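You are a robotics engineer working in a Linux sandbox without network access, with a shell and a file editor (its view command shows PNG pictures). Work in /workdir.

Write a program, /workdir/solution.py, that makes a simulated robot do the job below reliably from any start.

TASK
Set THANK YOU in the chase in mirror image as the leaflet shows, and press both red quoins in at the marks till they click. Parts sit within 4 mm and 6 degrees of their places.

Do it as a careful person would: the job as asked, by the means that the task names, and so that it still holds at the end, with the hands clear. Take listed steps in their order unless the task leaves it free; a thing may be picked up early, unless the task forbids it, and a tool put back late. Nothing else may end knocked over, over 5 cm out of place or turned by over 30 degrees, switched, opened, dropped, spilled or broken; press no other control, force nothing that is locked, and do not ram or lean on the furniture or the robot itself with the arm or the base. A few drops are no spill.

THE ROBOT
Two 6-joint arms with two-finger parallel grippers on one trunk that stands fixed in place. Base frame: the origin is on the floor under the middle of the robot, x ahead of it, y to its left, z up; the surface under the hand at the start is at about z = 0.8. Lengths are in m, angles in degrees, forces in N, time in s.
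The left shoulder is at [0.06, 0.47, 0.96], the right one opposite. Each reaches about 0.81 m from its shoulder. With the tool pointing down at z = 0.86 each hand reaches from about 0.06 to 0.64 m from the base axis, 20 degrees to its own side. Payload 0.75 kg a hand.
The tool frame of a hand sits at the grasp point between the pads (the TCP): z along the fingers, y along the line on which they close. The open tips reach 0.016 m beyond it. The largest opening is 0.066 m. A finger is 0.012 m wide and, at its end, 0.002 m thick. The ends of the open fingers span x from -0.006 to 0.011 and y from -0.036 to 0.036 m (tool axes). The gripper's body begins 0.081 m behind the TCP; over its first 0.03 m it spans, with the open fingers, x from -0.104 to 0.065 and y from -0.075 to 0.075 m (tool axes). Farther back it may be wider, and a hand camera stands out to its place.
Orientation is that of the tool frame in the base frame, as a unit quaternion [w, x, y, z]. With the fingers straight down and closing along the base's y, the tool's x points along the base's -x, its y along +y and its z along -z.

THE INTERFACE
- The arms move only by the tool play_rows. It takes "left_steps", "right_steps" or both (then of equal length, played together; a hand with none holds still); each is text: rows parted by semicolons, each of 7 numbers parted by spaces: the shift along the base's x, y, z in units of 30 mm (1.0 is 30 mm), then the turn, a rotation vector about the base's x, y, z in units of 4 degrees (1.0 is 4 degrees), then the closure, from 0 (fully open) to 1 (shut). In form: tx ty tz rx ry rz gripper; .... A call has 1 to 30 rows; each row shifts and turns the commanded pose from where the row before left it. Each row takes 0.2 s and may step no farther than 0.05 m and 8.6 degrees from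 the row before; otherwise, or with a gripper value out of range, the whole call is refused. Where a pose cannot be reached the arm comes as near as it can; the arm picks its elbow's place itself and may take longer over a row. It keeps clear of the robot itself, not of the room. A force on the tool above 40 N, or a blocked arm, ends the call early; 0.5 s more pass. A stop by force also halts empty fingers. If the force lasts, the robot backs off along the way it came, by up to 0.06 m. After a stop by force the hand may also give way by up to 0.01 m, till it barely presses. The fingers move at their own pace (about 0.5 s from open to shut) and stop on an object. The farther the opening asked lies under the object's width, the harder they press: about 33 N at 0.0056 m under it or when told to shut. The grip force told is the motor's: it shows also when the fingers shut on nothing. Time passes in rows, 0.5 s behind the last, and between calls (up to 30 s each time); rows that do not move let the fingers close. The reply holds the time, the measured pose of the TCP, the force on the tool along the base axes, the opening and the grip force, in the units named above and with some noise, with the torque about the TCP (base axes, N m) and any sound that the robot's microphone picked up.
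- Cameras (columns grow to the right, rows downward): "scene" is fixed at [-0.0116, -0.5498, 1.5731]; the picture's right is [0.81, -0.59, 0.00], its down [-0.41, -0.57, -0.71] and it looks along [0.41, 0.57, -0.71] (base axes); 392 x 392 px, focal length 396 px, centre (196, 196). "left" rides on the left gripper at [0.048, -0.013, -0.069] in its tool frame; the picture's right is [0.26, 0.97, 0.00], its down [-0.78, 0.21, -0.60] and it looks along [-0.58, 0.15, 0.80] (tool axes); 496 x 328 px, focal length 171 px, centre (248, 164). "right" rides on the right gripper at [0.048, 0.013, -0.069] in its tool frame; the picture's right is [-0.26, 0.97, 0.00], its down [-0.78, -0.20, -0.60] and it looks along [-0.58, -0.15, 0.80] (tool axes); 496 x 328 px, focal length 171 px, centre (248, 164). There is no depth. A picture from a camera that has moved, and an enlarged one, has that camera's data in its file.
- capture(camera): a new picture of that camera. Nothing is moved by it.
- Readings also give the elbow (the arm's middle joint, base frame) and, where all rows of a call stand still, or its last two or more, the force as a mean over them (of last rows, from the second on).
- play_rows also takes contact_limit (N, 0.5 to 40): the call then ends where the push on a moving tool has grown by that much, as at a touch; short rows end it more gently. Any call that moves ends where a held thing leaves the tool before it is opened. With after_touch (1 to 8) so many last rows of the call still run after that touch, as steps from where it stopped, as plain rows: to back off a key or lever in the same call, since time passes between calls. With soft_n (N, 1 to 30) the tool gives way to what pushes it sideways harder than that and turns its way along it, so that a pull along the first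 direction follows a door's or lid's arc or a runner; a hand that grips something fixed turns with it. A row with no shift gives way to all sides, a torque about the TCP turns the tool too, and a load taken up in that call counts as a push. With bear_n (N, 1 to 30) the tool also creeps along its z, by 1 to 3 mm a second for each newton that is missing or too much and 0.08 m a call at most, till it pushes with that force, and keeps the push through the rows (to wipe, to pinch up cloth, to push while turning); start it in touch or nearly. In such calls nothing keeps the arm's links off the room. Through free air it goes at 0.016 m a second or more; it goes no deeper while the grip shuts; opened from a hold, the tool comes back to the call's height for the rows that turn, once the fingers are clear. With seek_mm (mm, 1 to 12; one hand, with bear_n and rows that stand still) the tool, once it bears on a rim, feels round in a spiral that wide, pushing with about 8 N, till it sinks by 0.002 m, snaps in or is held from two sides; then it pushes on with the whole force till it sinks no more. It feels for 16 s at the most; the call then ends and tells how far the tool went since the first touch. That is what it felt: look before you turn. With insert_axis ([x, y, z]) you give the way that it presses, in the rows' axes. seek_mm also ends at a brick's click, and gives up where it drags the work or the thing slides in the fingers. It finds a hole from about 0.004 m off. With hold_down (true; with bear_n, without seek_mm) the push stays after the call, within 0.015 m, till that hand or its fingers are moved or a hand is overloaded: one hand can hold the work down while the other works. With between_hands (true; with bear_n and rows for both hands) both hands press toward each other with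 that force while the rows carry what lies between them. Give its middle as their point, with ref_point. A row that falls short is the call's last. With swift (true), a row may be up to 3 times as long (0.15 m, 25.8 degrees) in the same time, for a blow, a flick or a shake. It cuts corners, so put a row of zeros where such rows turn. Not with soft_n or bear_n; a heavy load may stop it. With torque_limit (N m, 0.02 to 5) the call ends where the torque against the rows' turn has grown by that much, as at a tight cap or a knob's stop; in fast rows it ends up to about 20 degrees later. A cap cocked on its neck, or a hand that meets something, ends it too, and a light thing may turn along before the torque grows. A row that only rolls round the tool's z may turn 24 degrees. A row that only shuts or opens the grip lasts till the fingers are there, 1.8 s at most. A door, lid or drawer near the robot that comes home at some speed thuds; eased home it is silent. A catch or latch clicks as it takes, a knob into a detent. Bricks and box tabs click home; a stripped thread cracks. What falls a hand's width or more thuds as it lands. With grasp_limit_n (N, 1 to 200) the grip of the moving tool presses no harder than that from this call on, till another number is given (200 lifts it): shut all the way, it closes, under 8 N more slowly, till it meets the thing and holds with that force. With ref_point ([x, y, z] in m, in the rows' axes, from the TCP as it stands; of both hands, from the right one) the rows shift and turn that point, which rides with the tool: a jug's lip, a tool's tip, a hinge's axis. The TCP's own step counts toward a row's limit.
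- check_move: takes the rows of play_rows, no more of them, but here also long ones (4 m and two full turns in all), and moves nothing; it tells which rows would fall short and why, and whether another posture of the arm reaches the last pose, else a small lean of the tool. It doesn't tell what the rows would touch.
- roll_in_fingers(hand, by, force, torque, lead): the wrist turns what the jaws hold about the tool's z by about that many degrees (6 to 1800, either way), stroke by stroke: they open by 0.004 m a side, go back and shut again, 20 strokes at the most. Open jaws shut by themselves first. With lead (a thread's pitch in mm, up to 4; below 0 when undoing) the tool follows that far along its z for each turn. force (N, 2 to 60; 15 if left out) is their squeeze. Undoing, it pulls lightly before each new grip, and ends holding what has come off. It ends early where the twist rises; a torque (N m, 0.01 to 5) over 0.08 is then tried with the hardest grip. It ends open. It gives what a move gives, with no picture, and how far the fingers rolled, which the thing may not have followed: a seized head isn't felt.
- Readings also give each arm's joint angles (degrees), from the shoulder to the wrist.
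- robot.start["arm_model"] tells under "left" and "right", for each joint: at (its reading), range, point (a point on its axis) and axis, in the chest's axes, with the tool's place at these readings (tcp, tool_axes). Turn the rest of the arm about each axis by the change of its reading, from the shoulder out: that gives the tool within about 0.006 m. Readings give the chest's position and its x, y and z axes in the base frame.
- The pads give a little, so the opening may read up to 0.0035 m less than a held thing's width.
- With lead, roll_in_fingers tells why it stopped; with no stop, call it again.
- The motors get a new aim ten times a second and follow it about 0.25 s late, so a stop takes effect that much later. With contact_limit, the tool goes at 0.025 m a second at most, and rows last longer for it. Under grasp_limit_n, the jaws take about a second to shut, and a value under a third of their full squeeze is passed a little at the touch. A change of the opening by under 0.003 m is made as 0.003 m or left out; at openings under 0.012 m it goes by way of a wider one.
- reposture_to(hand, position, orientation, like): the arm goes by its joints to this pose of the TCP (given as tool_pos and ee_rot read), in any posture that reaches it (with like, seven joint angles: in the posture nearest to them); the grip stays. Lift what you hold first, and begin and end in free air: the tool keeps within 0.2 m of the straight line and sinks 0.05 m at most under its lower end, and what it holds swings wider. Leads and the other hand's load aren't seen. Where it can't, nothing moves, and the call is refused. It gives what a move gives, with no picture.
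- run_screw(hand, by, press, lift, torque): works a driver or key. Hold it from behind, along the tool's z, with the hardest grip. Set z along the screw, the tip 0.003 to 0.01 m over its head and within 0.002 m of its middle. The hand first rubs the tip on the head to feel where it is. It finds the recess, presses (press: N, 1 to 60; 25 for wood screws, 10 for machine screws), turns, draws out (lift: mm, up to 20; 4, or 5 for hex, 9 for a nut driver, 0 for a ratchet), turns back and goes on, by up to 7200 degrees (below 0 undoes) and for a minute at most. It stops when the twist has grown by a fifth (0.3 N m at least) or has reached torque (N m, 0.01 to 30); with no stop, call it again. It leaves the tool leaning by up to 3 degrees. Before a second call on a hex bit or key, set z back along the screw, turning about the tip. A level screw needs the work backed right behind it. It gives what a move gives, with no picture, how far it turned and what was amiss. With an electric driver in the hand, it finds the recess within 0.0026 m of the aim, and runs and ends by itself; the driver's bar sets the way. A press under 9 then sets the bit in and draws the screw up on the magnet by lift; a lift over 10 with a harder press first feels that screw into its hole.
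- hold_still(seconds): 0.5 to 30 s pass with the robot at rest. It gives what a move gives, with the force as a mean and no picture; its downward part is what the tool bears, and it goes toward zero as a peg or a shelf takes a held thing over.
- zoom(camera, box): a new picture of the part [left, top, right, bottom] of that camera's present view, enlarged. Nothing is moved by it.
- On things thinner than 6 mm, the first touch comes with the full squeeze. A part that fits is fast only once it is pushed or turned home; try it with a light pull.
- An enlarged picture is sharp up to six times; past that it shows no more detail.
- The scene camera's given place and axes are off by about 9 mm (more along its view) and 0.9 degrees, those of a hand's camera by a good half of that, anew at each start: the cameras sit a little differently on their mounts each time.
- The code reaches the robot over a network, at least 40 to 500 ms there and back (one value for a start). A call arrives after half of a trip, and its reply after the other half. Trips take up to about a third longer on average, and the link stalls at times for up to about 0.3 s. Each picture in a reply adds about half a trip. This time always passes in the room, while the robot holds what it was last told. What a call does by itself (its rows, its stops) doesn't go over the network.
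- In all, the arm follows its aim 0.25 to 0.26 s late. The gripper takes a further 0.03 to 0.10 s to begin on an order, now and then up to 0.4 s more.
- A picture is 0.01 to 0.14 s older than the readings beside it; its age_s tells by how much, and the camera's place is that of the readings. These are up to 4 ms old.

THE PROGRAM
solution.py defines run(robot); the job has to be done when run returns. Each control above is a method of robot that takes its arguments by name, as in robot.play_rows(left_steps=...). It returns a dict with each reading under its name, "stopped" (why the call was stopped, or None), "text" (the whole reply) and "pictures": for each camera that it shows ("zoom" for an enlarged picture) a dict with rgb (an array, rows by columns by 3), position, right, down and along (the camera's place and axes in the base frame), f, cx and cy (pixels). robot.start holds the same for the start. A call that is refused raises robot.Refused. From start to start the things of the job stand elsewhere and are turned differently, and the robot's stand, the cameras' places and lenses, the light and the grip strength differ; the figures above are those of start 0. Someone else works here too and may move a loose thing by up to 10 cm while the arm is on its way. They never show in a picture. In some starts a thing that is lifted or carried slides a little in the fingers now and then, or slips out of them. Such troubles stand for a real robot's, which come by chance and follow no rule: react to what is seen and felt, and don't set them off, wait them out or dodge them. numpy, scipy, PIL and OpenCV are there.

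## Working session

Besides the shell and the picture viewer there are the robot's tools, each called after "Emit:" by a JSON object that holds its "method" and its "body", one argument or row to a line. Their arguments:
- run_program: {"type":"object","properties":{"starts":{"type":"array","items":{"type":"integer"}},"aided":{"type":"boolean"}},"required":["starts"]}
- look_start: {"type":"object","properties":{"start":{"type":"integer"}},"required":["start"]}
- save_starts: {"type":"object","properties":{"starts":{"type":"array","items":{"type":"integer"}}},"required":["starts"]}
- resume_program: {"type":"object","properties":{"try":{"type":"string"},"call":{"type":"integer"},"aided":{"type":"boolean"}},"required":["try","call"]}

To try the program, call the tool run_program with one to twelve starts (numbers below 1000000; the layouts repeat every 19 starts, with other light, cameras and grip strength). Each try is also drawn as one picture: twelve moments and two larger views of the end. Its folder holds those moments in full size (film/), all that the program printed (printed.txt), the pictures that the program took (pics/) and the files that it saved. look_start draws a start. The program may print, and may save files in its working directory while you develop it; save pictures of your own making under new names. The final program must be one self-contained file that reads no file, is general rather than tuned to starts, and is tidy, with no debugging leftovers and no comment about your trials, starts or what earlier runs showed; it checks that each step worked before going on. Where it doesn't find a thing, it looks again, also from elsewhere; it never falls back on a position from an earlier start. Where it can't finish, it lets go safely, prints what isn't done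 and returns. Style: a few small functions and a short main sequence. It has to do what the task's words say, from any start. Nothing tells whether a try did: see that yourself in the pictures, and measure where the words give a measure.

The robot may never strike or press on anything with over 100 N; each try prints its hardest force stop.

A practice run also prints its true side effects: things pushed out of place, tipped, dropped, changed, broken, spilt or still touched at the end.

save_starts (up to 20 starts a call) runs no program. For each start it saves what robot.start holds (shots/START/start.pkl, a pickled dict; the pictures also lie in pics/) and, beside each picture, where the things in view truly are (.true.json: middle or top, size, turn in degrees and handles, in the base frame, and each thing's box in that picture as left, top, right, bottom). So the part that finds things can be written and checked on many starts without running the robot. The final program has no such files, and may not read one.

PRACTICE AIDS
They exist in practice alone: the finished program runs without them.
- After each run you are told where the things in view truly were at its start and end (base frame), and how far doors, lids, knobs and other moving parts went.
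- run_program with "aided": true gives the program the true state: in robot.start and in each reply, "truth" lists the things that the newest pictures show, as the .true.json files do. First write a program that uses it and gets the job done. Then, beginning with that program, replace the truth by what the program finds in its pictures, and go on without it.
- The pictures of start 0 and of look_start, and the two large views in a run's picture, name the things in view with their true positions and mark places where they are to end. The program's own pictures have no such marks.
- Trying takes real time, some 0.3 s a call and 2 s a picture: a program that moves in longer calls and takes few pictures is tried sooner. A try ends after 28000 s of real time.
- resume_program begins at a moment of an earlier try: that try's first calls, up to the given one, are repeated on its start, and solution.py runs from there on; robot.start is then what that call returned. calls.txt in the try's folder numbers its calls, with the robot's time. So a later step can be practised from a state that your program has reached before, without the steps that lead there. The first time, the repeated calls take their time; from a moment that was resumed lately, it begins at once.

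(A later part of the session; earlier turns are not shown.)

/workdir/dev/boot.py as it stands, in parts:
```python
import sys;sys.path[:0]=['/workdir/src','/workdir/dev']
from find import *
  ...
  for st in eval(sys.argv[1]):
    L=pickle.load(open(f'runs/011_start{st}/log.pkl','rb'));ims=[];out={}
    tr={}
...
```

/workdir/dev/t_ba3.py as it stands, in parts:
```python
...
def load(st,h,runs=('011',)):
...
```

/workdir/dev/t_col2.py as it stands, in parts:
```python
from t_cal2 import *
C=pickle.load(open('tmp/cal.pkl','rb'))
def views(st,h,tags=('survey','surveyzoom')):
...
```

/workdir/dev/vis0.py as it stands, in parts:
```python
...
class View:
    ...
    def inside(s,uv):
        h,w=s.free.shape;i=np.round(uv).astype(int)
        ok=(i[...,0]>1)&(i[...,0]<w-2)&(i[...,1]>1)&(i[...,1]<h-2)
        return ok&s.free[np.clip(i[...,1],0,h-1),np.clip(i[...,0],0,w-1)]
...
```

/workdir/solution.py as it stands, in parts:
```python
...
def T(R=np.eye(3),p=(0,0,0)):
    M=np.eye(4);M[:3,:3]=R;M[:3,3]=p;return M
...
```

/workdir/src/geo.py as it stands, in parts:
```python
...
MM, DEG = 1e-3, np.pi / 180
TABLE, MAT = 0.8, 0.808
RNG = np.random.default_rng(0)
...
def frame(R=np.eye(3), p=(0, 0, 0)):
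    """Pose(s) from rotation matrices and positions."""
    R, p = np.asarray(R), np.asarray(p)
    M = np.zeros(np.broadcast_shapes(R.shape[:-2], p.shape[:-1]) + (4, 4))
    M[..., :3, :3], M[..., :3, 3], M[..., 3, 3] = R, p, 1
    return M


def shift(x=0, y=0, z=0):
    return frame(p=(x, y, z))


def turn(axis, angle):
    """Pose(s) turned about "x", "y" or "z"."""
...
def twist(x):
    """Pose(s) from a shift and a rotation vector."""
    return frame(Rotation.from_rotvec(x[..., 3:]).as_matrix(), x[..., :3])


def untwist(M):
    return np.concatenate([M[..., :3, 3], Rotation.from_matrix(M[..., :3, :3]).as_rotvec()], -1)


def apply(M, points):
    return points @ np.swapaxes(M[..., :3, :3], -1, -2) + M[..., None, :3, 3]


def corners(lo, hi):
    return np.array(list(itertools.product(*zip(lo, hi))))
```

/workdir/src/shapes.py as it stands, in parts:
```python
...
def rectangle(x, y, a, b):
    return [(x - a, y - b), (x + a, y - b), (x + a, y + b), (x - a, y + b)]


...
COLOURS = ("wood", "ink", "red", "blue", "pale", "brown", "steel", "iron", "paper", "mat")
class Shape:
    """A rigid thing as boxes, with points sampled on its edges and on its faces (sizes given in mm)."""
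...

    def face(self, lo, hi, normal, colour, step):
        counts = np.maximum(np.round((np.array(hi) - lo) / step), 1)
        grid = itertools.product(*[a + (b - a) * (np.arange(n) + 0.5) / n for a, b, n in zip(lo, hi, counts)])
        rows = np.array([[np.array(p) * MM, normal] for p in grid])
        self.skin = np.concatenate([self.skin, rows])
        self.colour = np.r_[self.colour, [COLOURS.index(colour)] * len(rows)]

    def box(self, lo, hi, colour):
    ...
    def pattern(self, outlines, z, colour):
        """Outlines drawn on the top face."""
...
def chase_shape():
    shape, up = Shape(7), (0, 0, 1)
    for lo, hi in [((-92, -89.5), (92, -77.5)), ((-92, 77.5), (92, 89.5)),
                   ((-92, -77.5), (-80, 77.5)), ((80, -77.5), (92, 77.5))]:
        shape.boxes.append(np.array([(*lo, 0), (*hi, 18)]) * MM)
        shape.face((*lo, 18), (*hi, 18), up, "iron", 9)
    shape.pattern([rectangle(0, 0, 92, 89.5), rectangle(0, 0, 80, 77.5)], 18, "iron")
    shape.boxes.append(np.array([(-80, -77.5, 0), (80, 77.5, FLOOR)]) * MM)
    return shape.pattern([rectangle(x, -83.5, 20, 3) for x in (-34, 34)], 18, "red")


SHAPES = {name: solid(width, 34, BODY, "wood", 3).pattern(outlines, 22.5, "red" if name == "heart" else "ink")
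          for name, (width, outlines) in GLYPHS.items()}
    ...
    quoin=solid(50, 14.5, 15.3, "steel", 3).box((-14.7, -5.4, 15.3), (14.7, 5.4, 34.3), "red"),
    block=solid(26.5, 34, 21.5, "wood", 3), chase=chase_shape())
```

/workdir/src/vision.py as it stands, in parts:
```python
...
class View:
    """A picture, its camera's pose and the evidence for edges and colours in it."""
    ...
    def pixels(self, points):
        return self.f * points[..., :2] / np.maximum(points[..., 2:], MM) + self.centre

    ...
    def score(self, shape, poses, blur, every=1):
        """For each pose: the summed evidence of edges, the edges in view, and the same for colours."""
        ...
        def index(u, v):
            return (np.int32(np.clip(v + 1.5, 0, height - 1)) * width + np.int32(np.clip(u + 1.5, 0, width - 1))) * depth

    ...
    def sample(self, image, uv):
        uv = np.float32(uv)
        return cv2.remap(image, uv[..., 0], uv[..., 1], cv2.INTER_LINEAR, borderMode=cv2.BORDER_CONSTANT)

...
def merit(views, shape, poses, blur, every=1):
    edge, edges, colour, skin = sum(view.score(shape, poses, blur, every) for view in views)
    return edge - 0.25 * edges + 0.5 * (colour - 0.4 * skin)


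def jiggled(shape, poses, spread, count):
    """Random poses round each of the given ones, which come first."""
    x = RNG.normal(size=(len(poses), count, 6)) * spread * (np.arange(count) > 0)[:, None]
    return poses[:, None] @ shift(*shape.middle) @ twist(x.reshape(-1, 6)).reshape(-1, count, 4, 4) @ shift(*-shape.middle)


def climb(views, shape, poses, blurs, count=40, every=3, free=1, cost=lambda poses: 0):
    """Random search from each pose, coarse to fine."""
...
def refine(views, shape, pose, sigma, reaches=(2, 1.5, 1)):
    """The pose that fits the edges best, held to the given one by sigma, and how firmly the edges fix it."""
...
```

View /workdir/tmp/a.png

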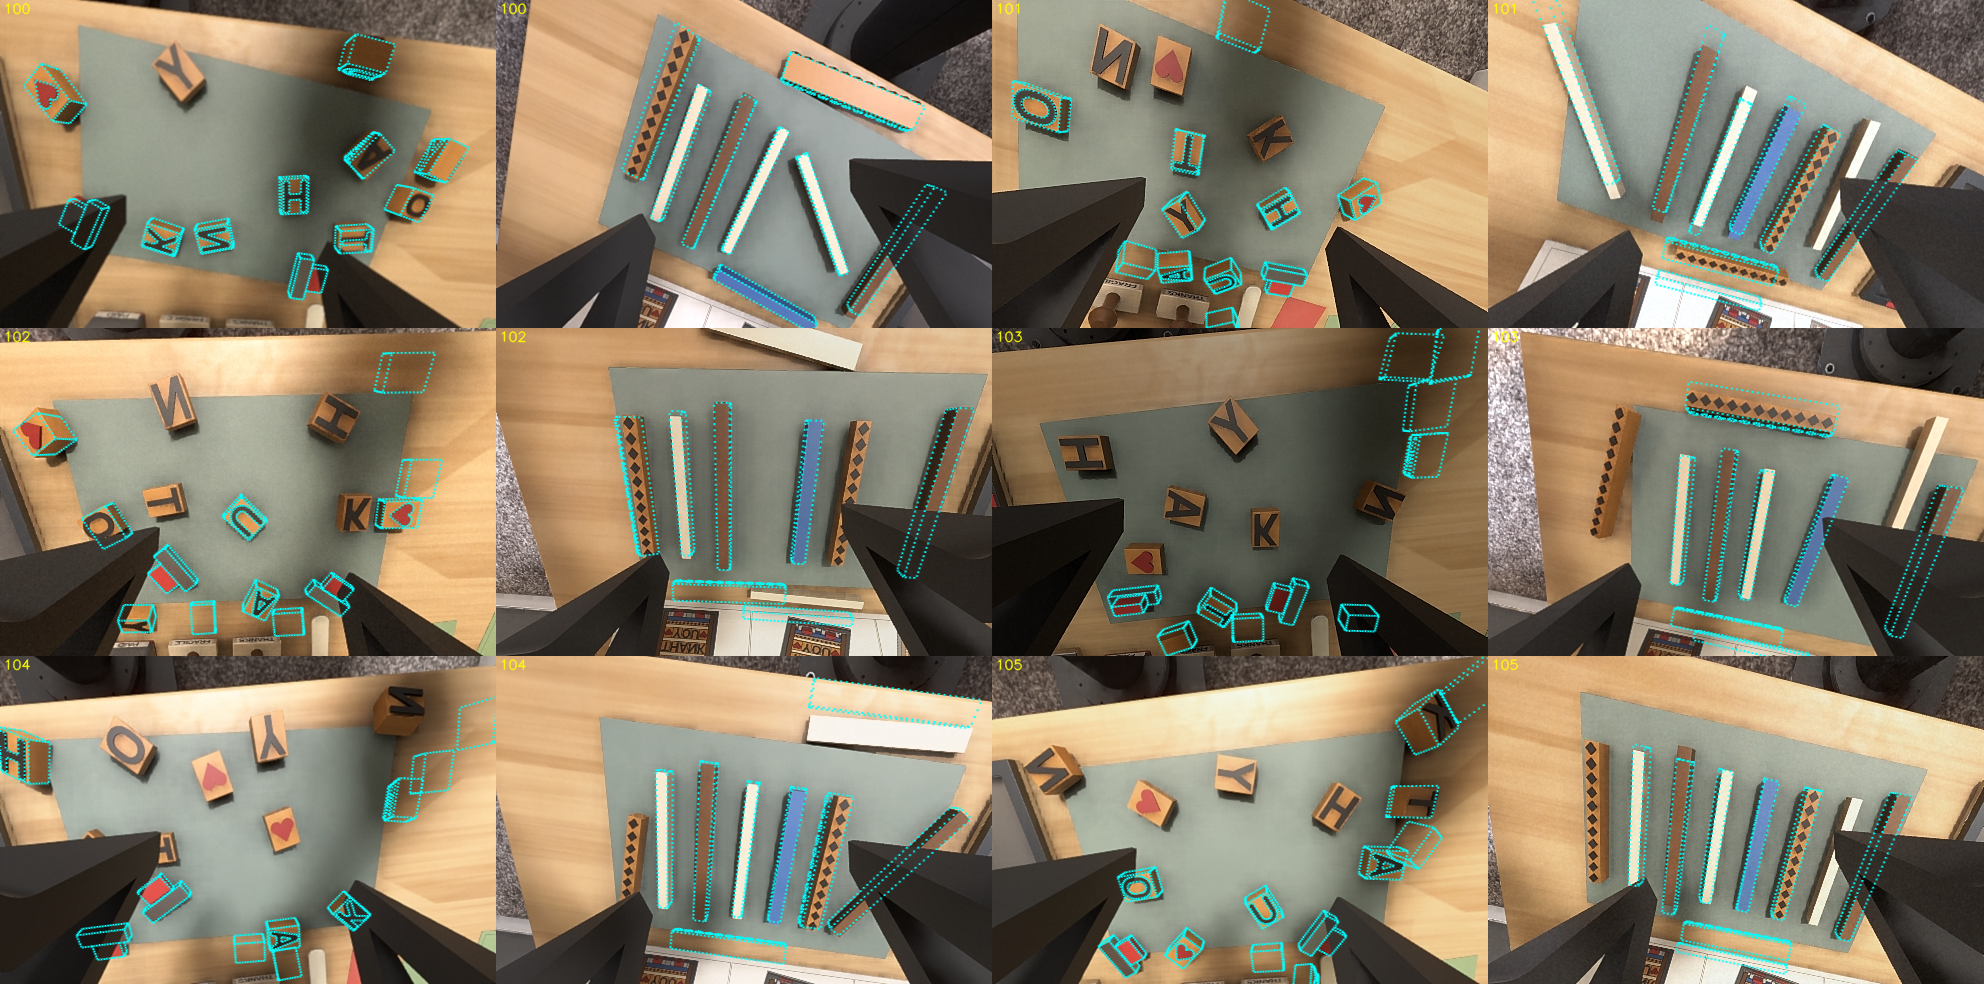

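```bash
cd /workdir && export OMP_NUM_THREADS=1 && python3 - <<'E'
s=open('src/shapes.py').read()
s=s.replace('''SHAPES = {name''','''def leaflet_shape():
    """The lower part of the leaflet's face, with its foot along x."""
    shape, up = Shape(8), (0, 0, 1)
    shape.boxes.append(np.array([(-215, 0, -100), (215, 300, 0)]) * MM)
    shape.face((-205, 2, 0), (205, 26, 0), up, "paper", 12)
    shape.face((-205, -7, 4), (205, -7, 4), up, "wood", 12)
    for a, b in [((-210, 0), (210, 0)), ((-210, 0), (-210, 90)), ((210, 0), (210, 90))]:
        shape.edge((*a, 0), (*b, 0), up, up)
    return shape


def fingers_shape():
    """The outline of the open fingers as their camera sees it, in the tool's axes."""
    shape, seen = Shape(3), (0.45, 0, -0.9)
    for side in (-1, 1):
        for ends in [((8.5, 35.3, 15), (14.3, 48.5, -14)), ((7.4, 33.2, 16), (-0.4, 33.2, 16)), ((-1.8, 33.3, 15), (-12, 36, -14))]:
            shape.edge(*np.multiply(ends, (1, side, 1)), seen, seen)
        shape.face((0, side * 34, -10), (7, side * 34, 13), seen, "iron", 3)
    shape.boxes.append(np.array([(-12, -48, -14), (14, 48, 16)]) * MM)
    return shape


SHAPES = {name''')
s=s.replace("chase=chase_shape())","chase=chase_shape(), leaflet=leaflet_shape(), fingers=fingers_shape())")
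s=s.replace('''    def face(self, lo, hi, normal, colour, step):
        counts = np.maximum(np.round((np.array(hi) - lo) / step), 1)''','''    def face(self, lo, hi, normal, colour, step):
        counts = np.maximum(np.round(abs(np.array(hi) - lo) / step), 1)''')
s=s.replace('''    return shape.pattern([rectangle(x, -83.5, 20, 3) for x in (-34, 34)], 18, "red")''','''    for x in (-34, 34):
        shape.face((x - 20, -85.5, 18), (x + 20, -81.5, 18), up, "iron", 2.7)
    return shape.pattern([rectangle(x, -83.5, 20, 3) for x in (-34, 34)], 18, "red")''')
open('src/shapes.py','w').write(s)
E
cat > src/arm.py <<'E'
from find import *  #DEVIMPORT


# ---------------------------------------------------------------- the arms

SHOULDERS = {"left": np.array([0.06, 0.47, 0.96]), "right": np.array([0.06, -0.47, 0.96])}
UPPER, BEND, FOREARM, HAND = np.hypot(0.06, 0.3), np.arctan2(0.06, 0.3), 0.3, 0.2
SLACK = np.array([0.12, 0.9, 0.25, 0.13, 0.15, 0.18]) * DEG  # how far friction holds each joint behind its aim
OPEN, TIP = 66 * MM, np.array([3.5, 0, 16]) * MM
FINGER = [(16, -1.4, 8.4, 2), (1, -6.7, 11.4, 8.8), (-14, -12, 14.4, 15.5), (-39, -19, 19, 26), (-55, -22, 27, 30)]  # z, x, x, y
WIDE, NEAR = [0, 0, 496, 328], [93, 0, 403, 205]  # boxes of a hand camera's picture


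def forward(q, shoulder):
    q = np.moveaxis(q, -1, 0)
    return (shift(*shoulder) @ turn("z", q[0]) @ turn("y", q[1]) @ shift(0.06, 0, 0.3) @ turn("y", q[2]) @ shift(z=FOREARM)
            @ turn("z", q[3]) @ turn("y", q[4]) @ turn("z", q[5]) @ shift(z=HAND))


def backward(M, shoulder):
    """Joint angles for tool poses; a pose out of reach gives a straight elbow."""
    x, y, z = np.moveaxis(M[..., :3, 3] - HAND * M[..., :3, 2] - shoulder, -1, 0)
    waist = np.arctan2(y, x)
    elbow = np.arccos(np.clip((x * x + y * y + z * z - UPPER ** 2 - FOREARM ** 2) / (2 * UPPER * FOREARM), -1, 1))
    pitch = np.arctan2(np.hypot(x, y), z) - np.arctan2(FOREARM * np.sin(elbow), UPPER + FOREARM * np.cos(elbow))
    W = turn("y", -pitch - elbow) @ turn("z", -waist) @ M
    return np.stack([waist, pitch - BEND, elbow + BEND, np.arctan2(W[..., 1, 2], W[..., 0, 2]),
                     np.arccos(np.clip(W[..., 2, 2], -1, 1)), np.arctan2(W[..., 2, 1], -W[..., 2, 0])], -1)


def camera_of(picture):
    axes = np.array([picture["right"], picture["down"], picture["along"]]).T
    return frame(Rotation.from_matrix(axes).as_matrix(), picture["position"])


class Arm:
    """One arm with its hand and camera. Poses given to it and by it are true ones, as far as it is calibrated."""

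    def __init__(self, robot, name):
        self.robot, self.name, self.shoulder = robot, name, SHOULDERS[name]
        self.errors = np.zeros(12)  # of the joints' readings and of the camera's mount
        self.sag, self.balance, self.opening, self.held = np.zeros(6), np.zeros(3), OPEN, None
        self.aim = self.read(robot.start)
        self.given_mount = inv(self.aim) @ camera_of(robot.start["pictures"][name])

    def read(self, reply):
        w, x, y, z = reply[self.name + "_ee_rot"]
        tool = frame(Rotation.from_quat([x, y, z, w]).as_matrix(), reply[self.name + "_tool_pos"])
        self.q, self.width = backward(tool, self.shoulder), reply[self.name + "_width"]
        return tool

    @property
    def pose(self):
        return forward(self.q + self.errors[:6], self.shoulder)

    @property
    def mount(self):
        return self.given_mount @ twist(self.errors[6:])

    def joints(self, poses):
        return backward(poses, self.shoulder) - self.errors[:6]

    def strain(self, poses):
        """0 for an easy pose, 1 at the limit of what the arm can reach."""
        q = np.moveaxis(self.joints(poses), -1, 0) / DEG
        limits = [(abs(q[0]) - 70) / 30, (q[1] - 50) / 17, (-q[1] - 15) / 20, (65 - q[2]) / 26, (q[2] - 125) / 20,
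                  (abs(q[3]) - 60) / 50, (q[4] - 105) / 16, (35 - q[4]) / 20, (abs(q[5]) - 150) / 17]
        return np.max(limits, 0).clip(0)

    def play(self, aims):
        """Sends the joints through the aims; tells whether all of it ran."""
        rows, ok = [], True
        for pose in forward(np.array(aims), self.shoulder):
            move, spin = pose[:3, 3] - self.aim[:3, 3], untwist(pose @ inv(self.aim))[3:] / DEG
            count = int(max(norm(move) / 0.049, norm(spin) / 8.5)) + 1
            row = [*move / count / 0.03, *spin / count / 4, np.clip(1 - self.opening / OPEN, 0, 1)]
            rows, self.aim = rows + [" ".join(f"{x:.6f}" for x in row)] * count, pose
        while rows and ok:
            self.reply = self.robot.play_rows(**{self.name + "_steps": ";".join(rows[:30])})
            rows, tool = rows[30:], self.read(self.reply)
            ok = not self.reply["stopped"] and "out of reach" not in self.reply["text"]
        if not ok:
            note("stopped", self.name, self.reply["text"])  #DEV
            self.aim = tool
        return ok

    def move(self, *poses, pace=0.04, touch=False):
        """Goes through the poses at pace (m a row), leading each joint by its sag and friction."""
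        aims, q = [], self.q
        for pose in poses:
            step = self.joints(pose) - q
            length = max(norm(pose[:3, 3] - forward(q + self.errors[:6], self.shoulder)[:3, 3]),
                         0.3 * norm(untwist(inv(forward(q + self.errors[:6], self.shoulder)) @ pose)[3:]), 0.2 * abs(step).max())
            count, lead = int(length / pace) + 2, SLACK * np.sign(step) * (abs(step) > 0.03 * DEG)
            shares = np.minimum(np.arange(1, count + 1) / (count - 0.7), 1)
            aims += [q + 0.7 * lead] * (pace < 0.02) + [q + lead + share * step for share in shares]
            q = q + step
        ok = self.play(np.array(aims + [aims[-1], q]) + self.sag)
        record("move", arm=self.name, goal=q, q=self.q, sag=self.sag, touch=touch, step=step, rows=len(aims))  #DEV
        if ok and not touch:
            self.sag = self.sag + (q - self.q) * np.where(abs(step) > 3 * DEG, 1, 0.6 * (lead != 0))
        return ok

    def grip(self, opening):
        self.opening = opening
        self.play([backward(self.aim, self.shoulder)])

    def picture(self, box=NEAR):
        if box is WIDE:
            return self.robot.capture(camera=self.name)["pictures"][self.name]
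        return self.robot.zoom(camera=self.name, box=box)["pictures"]["zoom"]

    def angles(self, picture):
        return backward(camera_of(picture) @ inv(self.given_mount), self.shoulder)

    def view(self, picture, margin=2 * MM):
        """The picture with its true camera, and with the fingers masked."""
        view = View(picture, forward(self.angles(picture) + self.errors[:6], self.shoulder) @ self.mount, None, self.balance)
        for side, pair in itertools.product((-1, 1), zip(FINGER, FINGER[1:] + [(-75, -22, 27, 30)])):
            points = np.concatenate([corners((a, 0, z), (b, y, z)) for z, a, b, y in pair]) * MM + (0, self.width / 2, 0)
            points = (points * (1, side, 1))[:, None] + corners([-margin] * 3, [margin] * 3)
            outline = np.clip(view.pixels(apply(inv(self.mount), points.reshape(-1, 3))), -9999, 9999)
            cv2.fillConvexPoly(view.free, cv2.convexHull(np.int32(outline)), 0)
        return view

    def look(self, box=NEAR):
        picture = self.picture(box)
        record("look", arm=self.name, picture=picture, errors=self.errors, mount=self.given_mount, width=self.width, balance=self.balance)  #DEV
        return self.view(picture)
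E
cat > src/room.py <<'E'
from arm import *  #DEVIMPORT


# ---------------------------------------------------------------- keeping clear

class Trouble(Exception):
    """A step did not work out."""


class Thing:
    def __init__(self, kind, pose):
        self.kind, self.shape, self.pose = kind, SHAPES[kind], pose


def grid(lo, hi, step):
    """Points on the surface of a box."""
    points = np.array(list(itertools.product(*[np.linspace(a, b, int((b - a) / step) + 2) for a, b in zip(lo, hi)])))
    return points[((points == lo) | (points == hi)).any(1)]


HAND_BOXES = np.array([[(-104, -25, -125), (-60, 25, -85)], [(30, -32, -90), (65, 32, -58)],
                       [(-35, -45, -130), (30, 45, -81)], [(-30, -30, -200), (30, 30, -130)]]) * MM
HAND_POINTS = np.concatenate([grid(*box, 0.025) for box in HAND_BOXES])
FINGER_POINTS = np.array([(x, y, z) for z in (16, 12, 7, 1, -6, -14, -24, -39, -55, -80)
                          for a, b, thick in [[np.interp(-z, -np.array(FINGER)[:, 0], column) for column in np.array(FINGER).T[1:]]]
                          for x in np.linspace(a, b, 3) for y in (0, thick)]) * MM


def hand_points(opening):
    fingers = FINGER_POINTS + (0, opening / 2, 0)
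    return np.concatenate([fingers, fingers * (1, -1, 1), HAND_POINTS])


def distances(points, boxes):
    """From each point to the nearest box; below zero inside."""
    nearest = np.inf
    for lo, hi in boxes:
        out = np.maximum(lo - points, points - hi)
        nearest = np.minimum(nearest, norm(out.clip(0), axis=-1) + out.max(-1).clip(None, 0))
    return nearest


def clearance(poses, points, things, ground=MAT):
    """How far the points, carried at each pose, stay from the things and the ground (at most 30 mm)."""
    world = apply(poses, points)
    gap = np.minimum(world[..., 2] - ground, 0.03)
    for thing in things:
        outline = apply(thing.pose, thing.shape.hull)
        near = ((world > outline.min(0) - 0.03) & (world < outline.max(0) + 0.03)).all(-1)
        gap[near] = np.minimum(gap[near], distances(apply(inv(thing.pose), world[near]), thing.shape.boxes))
    return gap.min(-1)


def lifted(poses, height):
    return shift(z=height) @ poses


class Room:
    """The two arms and what is known of the things round them."""

    def __init__(self, robot):
        self.arms = [Arm(robot, name) for name in SHOULDERS]
        self.chase = self.leaflet = self.clutter = None
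        self.parts, self.busy = [], set(self.arms)

    def things(self, *but):
        held = [arm.held[0] for arm in self.arms if arm.held]
        return [t for t in [self.chase, self.leaflet, self.clutter] + self.parts if t and t not in but and t not in held]

    def moving_points(self, arm):
        points = hand_points(arm.opening if not arm.held else arm.width)
        return points if not arm.held else np.r_[points, apply(inv(arm.held[1]), arm.held[0].shape.edges[::4, 0])]

    def rest_pose(self, arm):
        return shift(0.27, 0.9 * arm.shoulder[1], 1.02) @ turn("y", np.pi)

    def travel(self, arm, goal, alone=True):
        """Goes to the goal by the lowest clear way, after the other arm has made room."""
        for other in self.busy - {arm} if alone else ():
            self.travel(other, self.rest_pose(other), alone=False)
            self.busy = self.busy - {other}
        self.busy = self.busy | {arm}

        def raised(pose, height):
            pose = lifted(pose, max(height - pose[2, 3], 0))
            inward = (arm.shoulder - pose[:3, 3]) * (1, 1, 0)
            options = frame(p=np.linspace(0, 0.2, 21)[:, None] * inward) @ pose
            return options[np.argmax(arm.strain(options) < 1)]

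        ways = [[goal]] + [[raised(arm.pose, z), raised(goal, z), goal] for z in (0.9, 0.94, 1.0)]
        ways.append([raised(arm.pose, 0.96), self.rest_pose(arm), raised(goal, 0.96), goal])
        gaps = []
        for way in ways:
            q = np.array([arm.q] + [arm.joints(pose) for pose in way]) + arm.errors[:6]
            path = forward(np.concatenate([np.linspace(a, b, 16) for a, b in zip(q, q[1:])]), arm.shoulder)
            gap = clearance(path, self.moving_points(arm), self.things())
            gaps.append(min(gap.min() - min(gap[0], gap[-1], 0.025) + 2 * MM, 0))
        if not arm.move(*ways[np.argmax(gaps)]):
            raise Trouble(f"the {arm.name} arm was stopped on its way")

    def face(self, arm, point, direction, distance, roll=None):
        """Brings the camera to look at the point, from as near that direction as the arm allows."""
        ways = np.array(direction) / norm(direction) + RNG.normal(size=(4000, 3)) * RNG.uniform(0, 0.5, (4000, 1))
        ways /= norm(ways, axis=1, keepdims=True)
        spans = distance * RNG.uniform(0.95, 1.3, 4000)
        cameras = (frame(p=point + ways * spans[:, None]) @ turn("z", np.arctan2(ways[:, 1], ways[:, 0]))
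                   @ turn("y", np.pi + np.arccos(ways[:, 2])) @ turn("z", RNG.uniform(0, 2 * np.pi, 4000)) @ turn("x", -0.38))
        poses = cameras @ inv(arm.mount)
        q, strain = arm.joints(poses), arm.strain(poses)
        cost = 5 * norm(ways - direction / norm(direction), axis=1) + 2 * spans / distance + 0.3 * strain + 99 * (strain > 0.9)
        cost += 0.3 * norm(q - arm.q, axis=1) if roll is None else abs(q[:, 5] - roll)
        best = np.argsort(cost)[:300]
        cost = cost[best] + 99 * (clearance(poses[best], self.moving_points(arm), self.things()) < 0.028)
        if cost.min() > 99:
            raise Trouble("no pose to look from")
        self.travel(arm, poses[best[cost.argmin()]])
E
cat > src/calib.py <<'E'
from room import *  #DEVIMPORT


# ---------------------------------------------------------------- the chase, and calibration on it

def support(views, shape, pose, blur=MM):
    """Which share of the shape's edges in view the pictures show, how well the colours fit, and the edges in view."""
    edge, edges, colour, skin = sum(view.score(shape, pose[None], blur) for view in views)[:, 0]
    return edge / (edges + 5), colour / (skin + 5), edges


def spot_chase(view, place, spread):
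    """Searches a picture for the chase round a place; gives its pose, or None."""
    shape, count = SHAPES["chase"], 12000
    poses = frame(p=place + RNG.uniform(-1, 1, (count, 3)) * (spread, spread, 0.015)) @ turn("z", RNG.uniform(0, 2 * np.pi, count))
    poses = poses @ twist(RNG.normal(size=(count, 6)) * (0, 0, 0, 0.04, 0.04, 0))
    merits = np.concatenate([merit([view], shape, part, 8 * MM, 5) for part in np.array_split(poses, 12)])
    poses, merits = climb([view], shape, poses[np.argsort(-merits)[:40]], (8, 6, 6, 4, 4))
    poses = (poses[np.argsort(-merits)[:5], None] @ turn("z", np.arange(4) * np.pi / 2)).reshape(-1, 4, 4)
    poses, merits = climb([view], shape, poses, (4, 3, 3, 2, 2), every=2)
    poses = np.array([refine([view], shape, pose, 0.01 * shape.lever, (4, 3, 2, 2))[0] for pose in poses[np.argsort(-merits)[:8]]])
    pose = poses[merit([view], shape, poses, MM).argmax()]
    edges, _, seen = support([view], shape, pose)
    note("chase", view.camera[:3, 3], pose[:3, 3], support([view], shape, pose))  #DEV
    return pose if edges > 0.45 and seen > 100 else None


def flat(pose, height=TABLE):
    return shift(*pose[:2, 3], height) @ turn("z", np.arctan2(pose[1, 0], pose[0, 0]))


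def set_chase(room, pose):
    room.chase = Thing("chase", flat(pose))
    if not room.leaflet:
        room.leaflet = Thing("leaflet", shift(pose[0, 3] + 0.125, pose[1, 3] - 0.25, TABLE) @ turn("z", -np.pi / 2) @ turn("x", 64 * DEG))


def find_chase(room):
    for arm, x in itertools.product(room.arms, (0.45, 0.35, 0.55)):
        place = np.array([x, 0.05, TABLE])
        room.face(arm, place, (-0.4, 0.5 * arm.shoulder[1], 1), 0.42)
        pose = spot_chase(arm.view(arm.picture(WIDE), 6 * MM), place, 0.22)
        if pose is not None:
            return set_chase(room, pose)
    raise Trouble("the chase was not found")


def see_fingers(arm, pictures):
    """The tool's pose in its camera's axes, from the outline of the open fingers."""
    shape, views = SHAPES["fingers"], [View(picture, arm.given_mount) for picture in pictures]
    poses = jiggled(shape, np.eye(4)[None], np.r_[[4 * MM] * 3, [0.4 * DEG] * 3], 3000)[0]
    poses = poses[np.argsort(-merit(views, shape, poses, 1.5 * MM))[:8]]
    poses, merits = climb(views, shape, poses, (1, 1, 0.7, 0.5), every=1, free=np.repeat([1, 0.1], 3))
    pose, firmness = refine(views, shape, poses[merits.argmax()], np.r_[[5 * MM] * 3, [2 * DEG] * 3], (1, 1, 1))
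    note("fingers", untwist(pose) / np.repeat([MM, DEG], 3), support(views, shape, pose, 0.3 * MM))  #DEV
    return inv(arm.given_mount) @ pose, firmness


def fit_errors(room, sights):
    """Joint and mount errors of both arms, and the chase's pose, that explain the sights; gives each one's misfit."""
    sigma = np.r_[np.tile(np.r_[np.array([1, 0.8, 0.8, 2.2, 2, 2.2]) * DEG, 3 * MM, 3 * MM, 5 * MM, [0.45 * DEG] * 3], 2), 1, 1, 1]
    floor = np.diag(np.repeat([0.3 * MM, 0.05 * DEG], 3) ** 2)
    weights = [np.linalg.cholesky(inv(inv(firmness + np.eye(6)) + floor)).T for *_, firmness in sights]

    def misfits(x):
        for i, arm in enumerate(room.arms):
            arm.errors = (x * sigma)[12 * i:12 * i + 12]
        chase = shift(x[24], x[25]) @ room.chase.pose @ turn("z", x[26])
        return np.array([weight @ untwist(inv(arm.mount @ seen) @ (np.eye(4) if q is None else inv(forward(q + arm.errors[:6], arm.shoulder)) @ chase))
                         for (arm, q, seen, _), weight in zip(sights, weights)])

    x = np.zeros(27)
    for scale in (100, 30, 10, 5, 3, 3):
        r = misfits(x)
        trust = np.repeat(1 / (1 + (r ** 2).mean(1) / scale ** 2), 6)
        J = np.array([(misfits(x + step) - r).ravel() / 1e-5 * trust for step in np.eye(27) * 1e-5]).T
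        x -= np.linalg.solve(J.T @ J + np.eye(27), J.T @ (trust * r.ravel()) + x)
    r = misfits(x)
    set_chase(room, shift(x[24], x[25]) @ room.chase.pose @ turn("z", x[26]))
    return np.sqrt((r ** 2).mean(1))


def balance_colours(arm, views, chase):
    """Sets the camera's colour cast and brightness from the grey frame of the chase."""
    grey = chase.shape.skin[chase.shape.colour == COLOURS.index("iron"), 0]
    logs = []
    for view in views:
        uv = view.pixels(apply(inv(view.camera) @ chase.pose, grey))[None]
        logs += list(view.sample(view.log, uv)[view.sample(view.free, uv) > 0.99])
    logs = np.array(logs)
    arm.balance = arm.balance + np.median(logs - logs[:, 1:2], 0) + np.percentile(logs[:, 1], 30) - 4.25


def solve_calibration(room, shots):
    shape, fingers, sights = SHAPES["chase"], [], []
    for arm in room.arms:
        fingers.append((arm, None, *see_fingers(arm, [picture for a, picture in shots if a is arm])))
        arm.errors = np.r_[arm.errors[:6], untwist(inv(fingers[-1][2] @ arm.given_mount))]
    for again in (False, True):
        sights = []
        for arm, picture in shots:
            view = arm.view(picture)
            pose = room.chase.pose if again else spot_chase(view, room.chase.pose[:3, 3], 0.06)
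            if pose is not None:
                pose, firmness = refine([view], shape, pose, 0.01 * shape.lever, (3, 2, 2))
                sights += [(arm, arm.angles(picture), inv(view.camera) @ pose, firmness)] * int(support([view], shape, pose)[0] > 0.45)
        misfit = fit_errors(room, sights + fingers)
        note("misfit", misfit)  #DEV
    good = [sum(a is arm and m < 2.5 for (a, *_), m in zip(sights, misfit)) for arm in room.arms]
    return min(good) >= 5 and misfit[-2:].max() < 4


def calibrate(room):
    """Looks at the chase from several sides with both hands until the looks agree."""
    for _ in range(3):
        find_chase(room)
        shots = []
        for arm in room.arms:
            ahead = np.arctan2(*(room.chase.pose[:3, 3] - arm.shoulder)[1::-1])
            for roll, way, distance in [(0, (-0.9, 0, 1), 0.3), (70, (-0.2, 0.5, 1), 0.24), (150, (-0.4, 0.3, 1), 0.28), (150, (0, 0, 1), 0.2),
                                        (-70, (-0.2, -0.5, 1), 0.24), (-150, (-0.3, -0.3, 1), 0.22)]:
                room.face(arm, room.chase.pose[:3, 3], turn("z", ahead)[:3, :3] @ way, distance, roll * DEG)
                shots.append((arm, arm.picture(WIDE)))
        record("shots", shots=[(a.name, p) for a, p in shots], chase=room.chase.pose)  #DEV
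        if solve_calibration(room, shots):
            for arm in room.arms:
                balance_colours(arm, [arm.view(picture) for a, picture in shots if a is arm], room.chase)
            return
    raise Trouble("the cameras could not be calibrated")
E
cat > dev/devlog.py <<'E'
import pickle,time,traceback
np.set_printoptions(precision=4,suppress=True,linewidth=200)
_T0=time.time();_LOG=None;_TXT=None;_N=[0]
def record(tag,**kw):
    global _LOG
    if _LOG is None: _LOG=open('log.pkl','wb')
    def pack(v):
        if isinstance(v,dict) and 'rgb' in v and not isinstance(v['rgb'],bytes): return dict(v,rgb=cv2.imencode('.png',np.asarray(v['rgb'],'u1'))[1].tobytes())
        if isinstance(v,(list,tuple)): return [pack(a) for a in v]
        return v
    pickle.dump(dict(tag=tag,t=time.time()-_T0,**{k:pack(v) for k,v in kw.items()}),_LOG);_LOG.flush();_N[0]+=1
def note(*a):
    global _TXT
    if _TXT is None: _TXT=open('notes.txt','w')
    f=lambda v:'%.3f'%v if isinstance(v,(float,np.floating)) else '('+' '.join(f(x) for x in v)+')' if isinstance(v,(tuple,list)) else str(v)
    _TXT.write('%5.0f #%d '%(time.time()-_T0,_N[0])+' '.join(f(v) for v in a)+'\n');_TXT.flush()
E
cat > mk.sh <<'E'
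#!/bin/bash
# mk.sh main.py : dev build (src modules + dev/devlog.py + the given main) -> solution.py
cd /workdir; M="geo shapes vision find arm room calib survey grasp form"
(cat src/geo.py dev/devlog.py; for f in $M; do [ $f != geo ] && [ -f src/$f.py ] && cat src/$f.py; done; cat "$@") | grep -v '#DEVIMPORT' > solution.py; python3 -c "import solution"
E
cat > src/survey.py <<'E'
from calib import *  #DEVIMPORT


# ---------------------------------------------------------------- looking over the table

def zone(room, arm):
    """The corners of the stretch of table where this arm's parts lie."""
    near, far = ((-0.17, 0.09), (0.19, 0.56)) if arm.name == "left" else ((-0.17, -0.52), (0.16, -0.08))
    return room.chase.pose[:2, 3] + near, room.chase.pose[:2, 3] + far


def survey_views(room, arm):
    lo, hi = zone(room, arm)
    views = []
    for share, way in [(0.25, (-0.6, -0.3, 1)), (0.75, (-0.6, 0.3, 1)), (0.7, (0.1, 0.5, 1)), (0.7, (0.4, -0.3, 1)),
                       (0.3, (0.4, 0.3, 1)), (0.3, (0, -0.5, 1))]:
        room.face(arm, np.r_[lo + (hi - lo) * (0.5, share), MAT], way, 0.27)
        views.append(arm.look())
    return views
E
cat > dev/m1.py <<'E'
def run(robot):
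    room=Room(robot)
    record('start',start={k:v for k,v in robot.start.items() if k!='pictures'},pics=[robot.start['pictures'][h] for h in SHOULDERS])
    try:
        calibrate(room)
        note('cal',room.chase.pose[:3,3],[a.errors for a in room.arms]);record('cal',chase=room.chase.pose)
        for arm in room.arms[::-1]:
            survey_views(room,arm);record('truth',truth=robot.capture(camera=arm.name).get('truth'))
    except Exception: note(traceback.format_exc());print('error')
    print(time.time()-_T0)
E
./mk.sh dev/m1.py; cat > dev/t_cc.py <<'E'
import sys;sys.path[:0]=['/workdir','/workdir/dev']
import solution as S,pickle,numpy as np,time
from solution import *
S.note=lambda *a:print(*a)
class R: pass
cal=pickle.load(open('tmp/cal.pkl','rb'))
for st in eval(sys.argv[1]):
    L=pickle.load(open(f'runs/011_start{st}/log.pkl','rb'));r=R();r.start=pickle.load(open(f'shots/{st%19}/start.pkl','rb'))
    room=Room(r);A={a.name:a for a in room.arms};t0=time.time()
    for a in room.arms:
        l=[l for l in L if l['h']==a.name and l['tag']=='survey'][0];f=see_fingers(a,[l['pic']]);a.width=0
        print(untwist(inv(f[0]@a.given_mount))/np.repeat([MM,DEG],3),cal[st,a.name][6:]/np.repeat([MM,DEG],3))
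        for l in L:
            if l['h']==a.name and l['tag']=='chase': spot_chase(a.view(l['pic'],6*MM),np.array([.45,.05,.8]),.22)
    print(time.time()-t0)
E
python3 dev/t_cc.py "[100]"
```

```text
fingers [-5.8229 -5.3339 -6.2606  0.0217 -0.311   0.1332] (np.float32(0.73642534), np.float32(-0.30595818), np.float32(44.486954))
[ 6.4003 -6.7451  2.4468  0.2954  0.1598 -0.0464] [ 6.8057 -5.4126  1.9608  0.2411  0.2987  0.1699]
chase [0.3401 0.1483 1.0528] [0.421  0.0892 0.8011] (np.float32(0.6959814), np.float32(0.61852264), np.float32(128.67041))
chase [0.335  0.0804 1.001 ] [0.4274 0.0967 0.7914] (np.float32(0.64529943), np.float32(0.65832156), np.float32(123.954666))
chase [0.3973 0.0862 1.037 ] [0.4191 0.1011 0.7902] (np.float32(0.65711766), np.float32(0.6052479), np.float32(121.103874))
chase [0.4094 0.1784 1.0102] [0.422  0.1059 0.7829] (np.float32(0.65016353), np.float32(0.79888695), np.float32(115.894165))
chase [0.3621 0.144  1.0164] [0.4117 0.0913 0.8042] (np.float32(0.66725355), np.float32(0.68189514), np.float32(110.435))
fingers [ 5.3308  2.1947 -1.1789  0.0398  0.4298 -0.2011] (np.float32(0.6705366), np.float32(0.8071645), np.float32(43.3137))
[-0.7736  3.3073  4.3232 -0.4052 -0.0008  0.2501] [-1.9631  3.4353  3.0545 -0.515   0.5954 -0.4549]
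chase [ 0.3213 -0.0166  1.023 ] [0.4163 0.1127 0.8105] (np.float32(0.6728433), np.float32(0.66099346), np.float32(121.7753))
chase [ 0.4135 -0.0215  0.9954] [0.4226 0.1098 0.8026] (np.float32(0.6366421), np.float32(0.35768777), np.float32(102.35569))
chase [0.4452 0.037  1.0212] [0.4255 0.1197 0.8131] (np.float32(0.6846043), np.float32(0.5189072), np.float32(103.12222))
chase [0.3765 0.0727 1.0237] [0.4137 0.125  0.8044] (np.float32(0.61619073), np.float32(0.5875633), np.float32(110.76601))
chase [0.3765 0.0307 1.0153] [0.4137 0.1152 0.7966] (np.float32(0.58777446), np.float32(0.34477526), np.float32(127.95023))
3.2990264892578125
```

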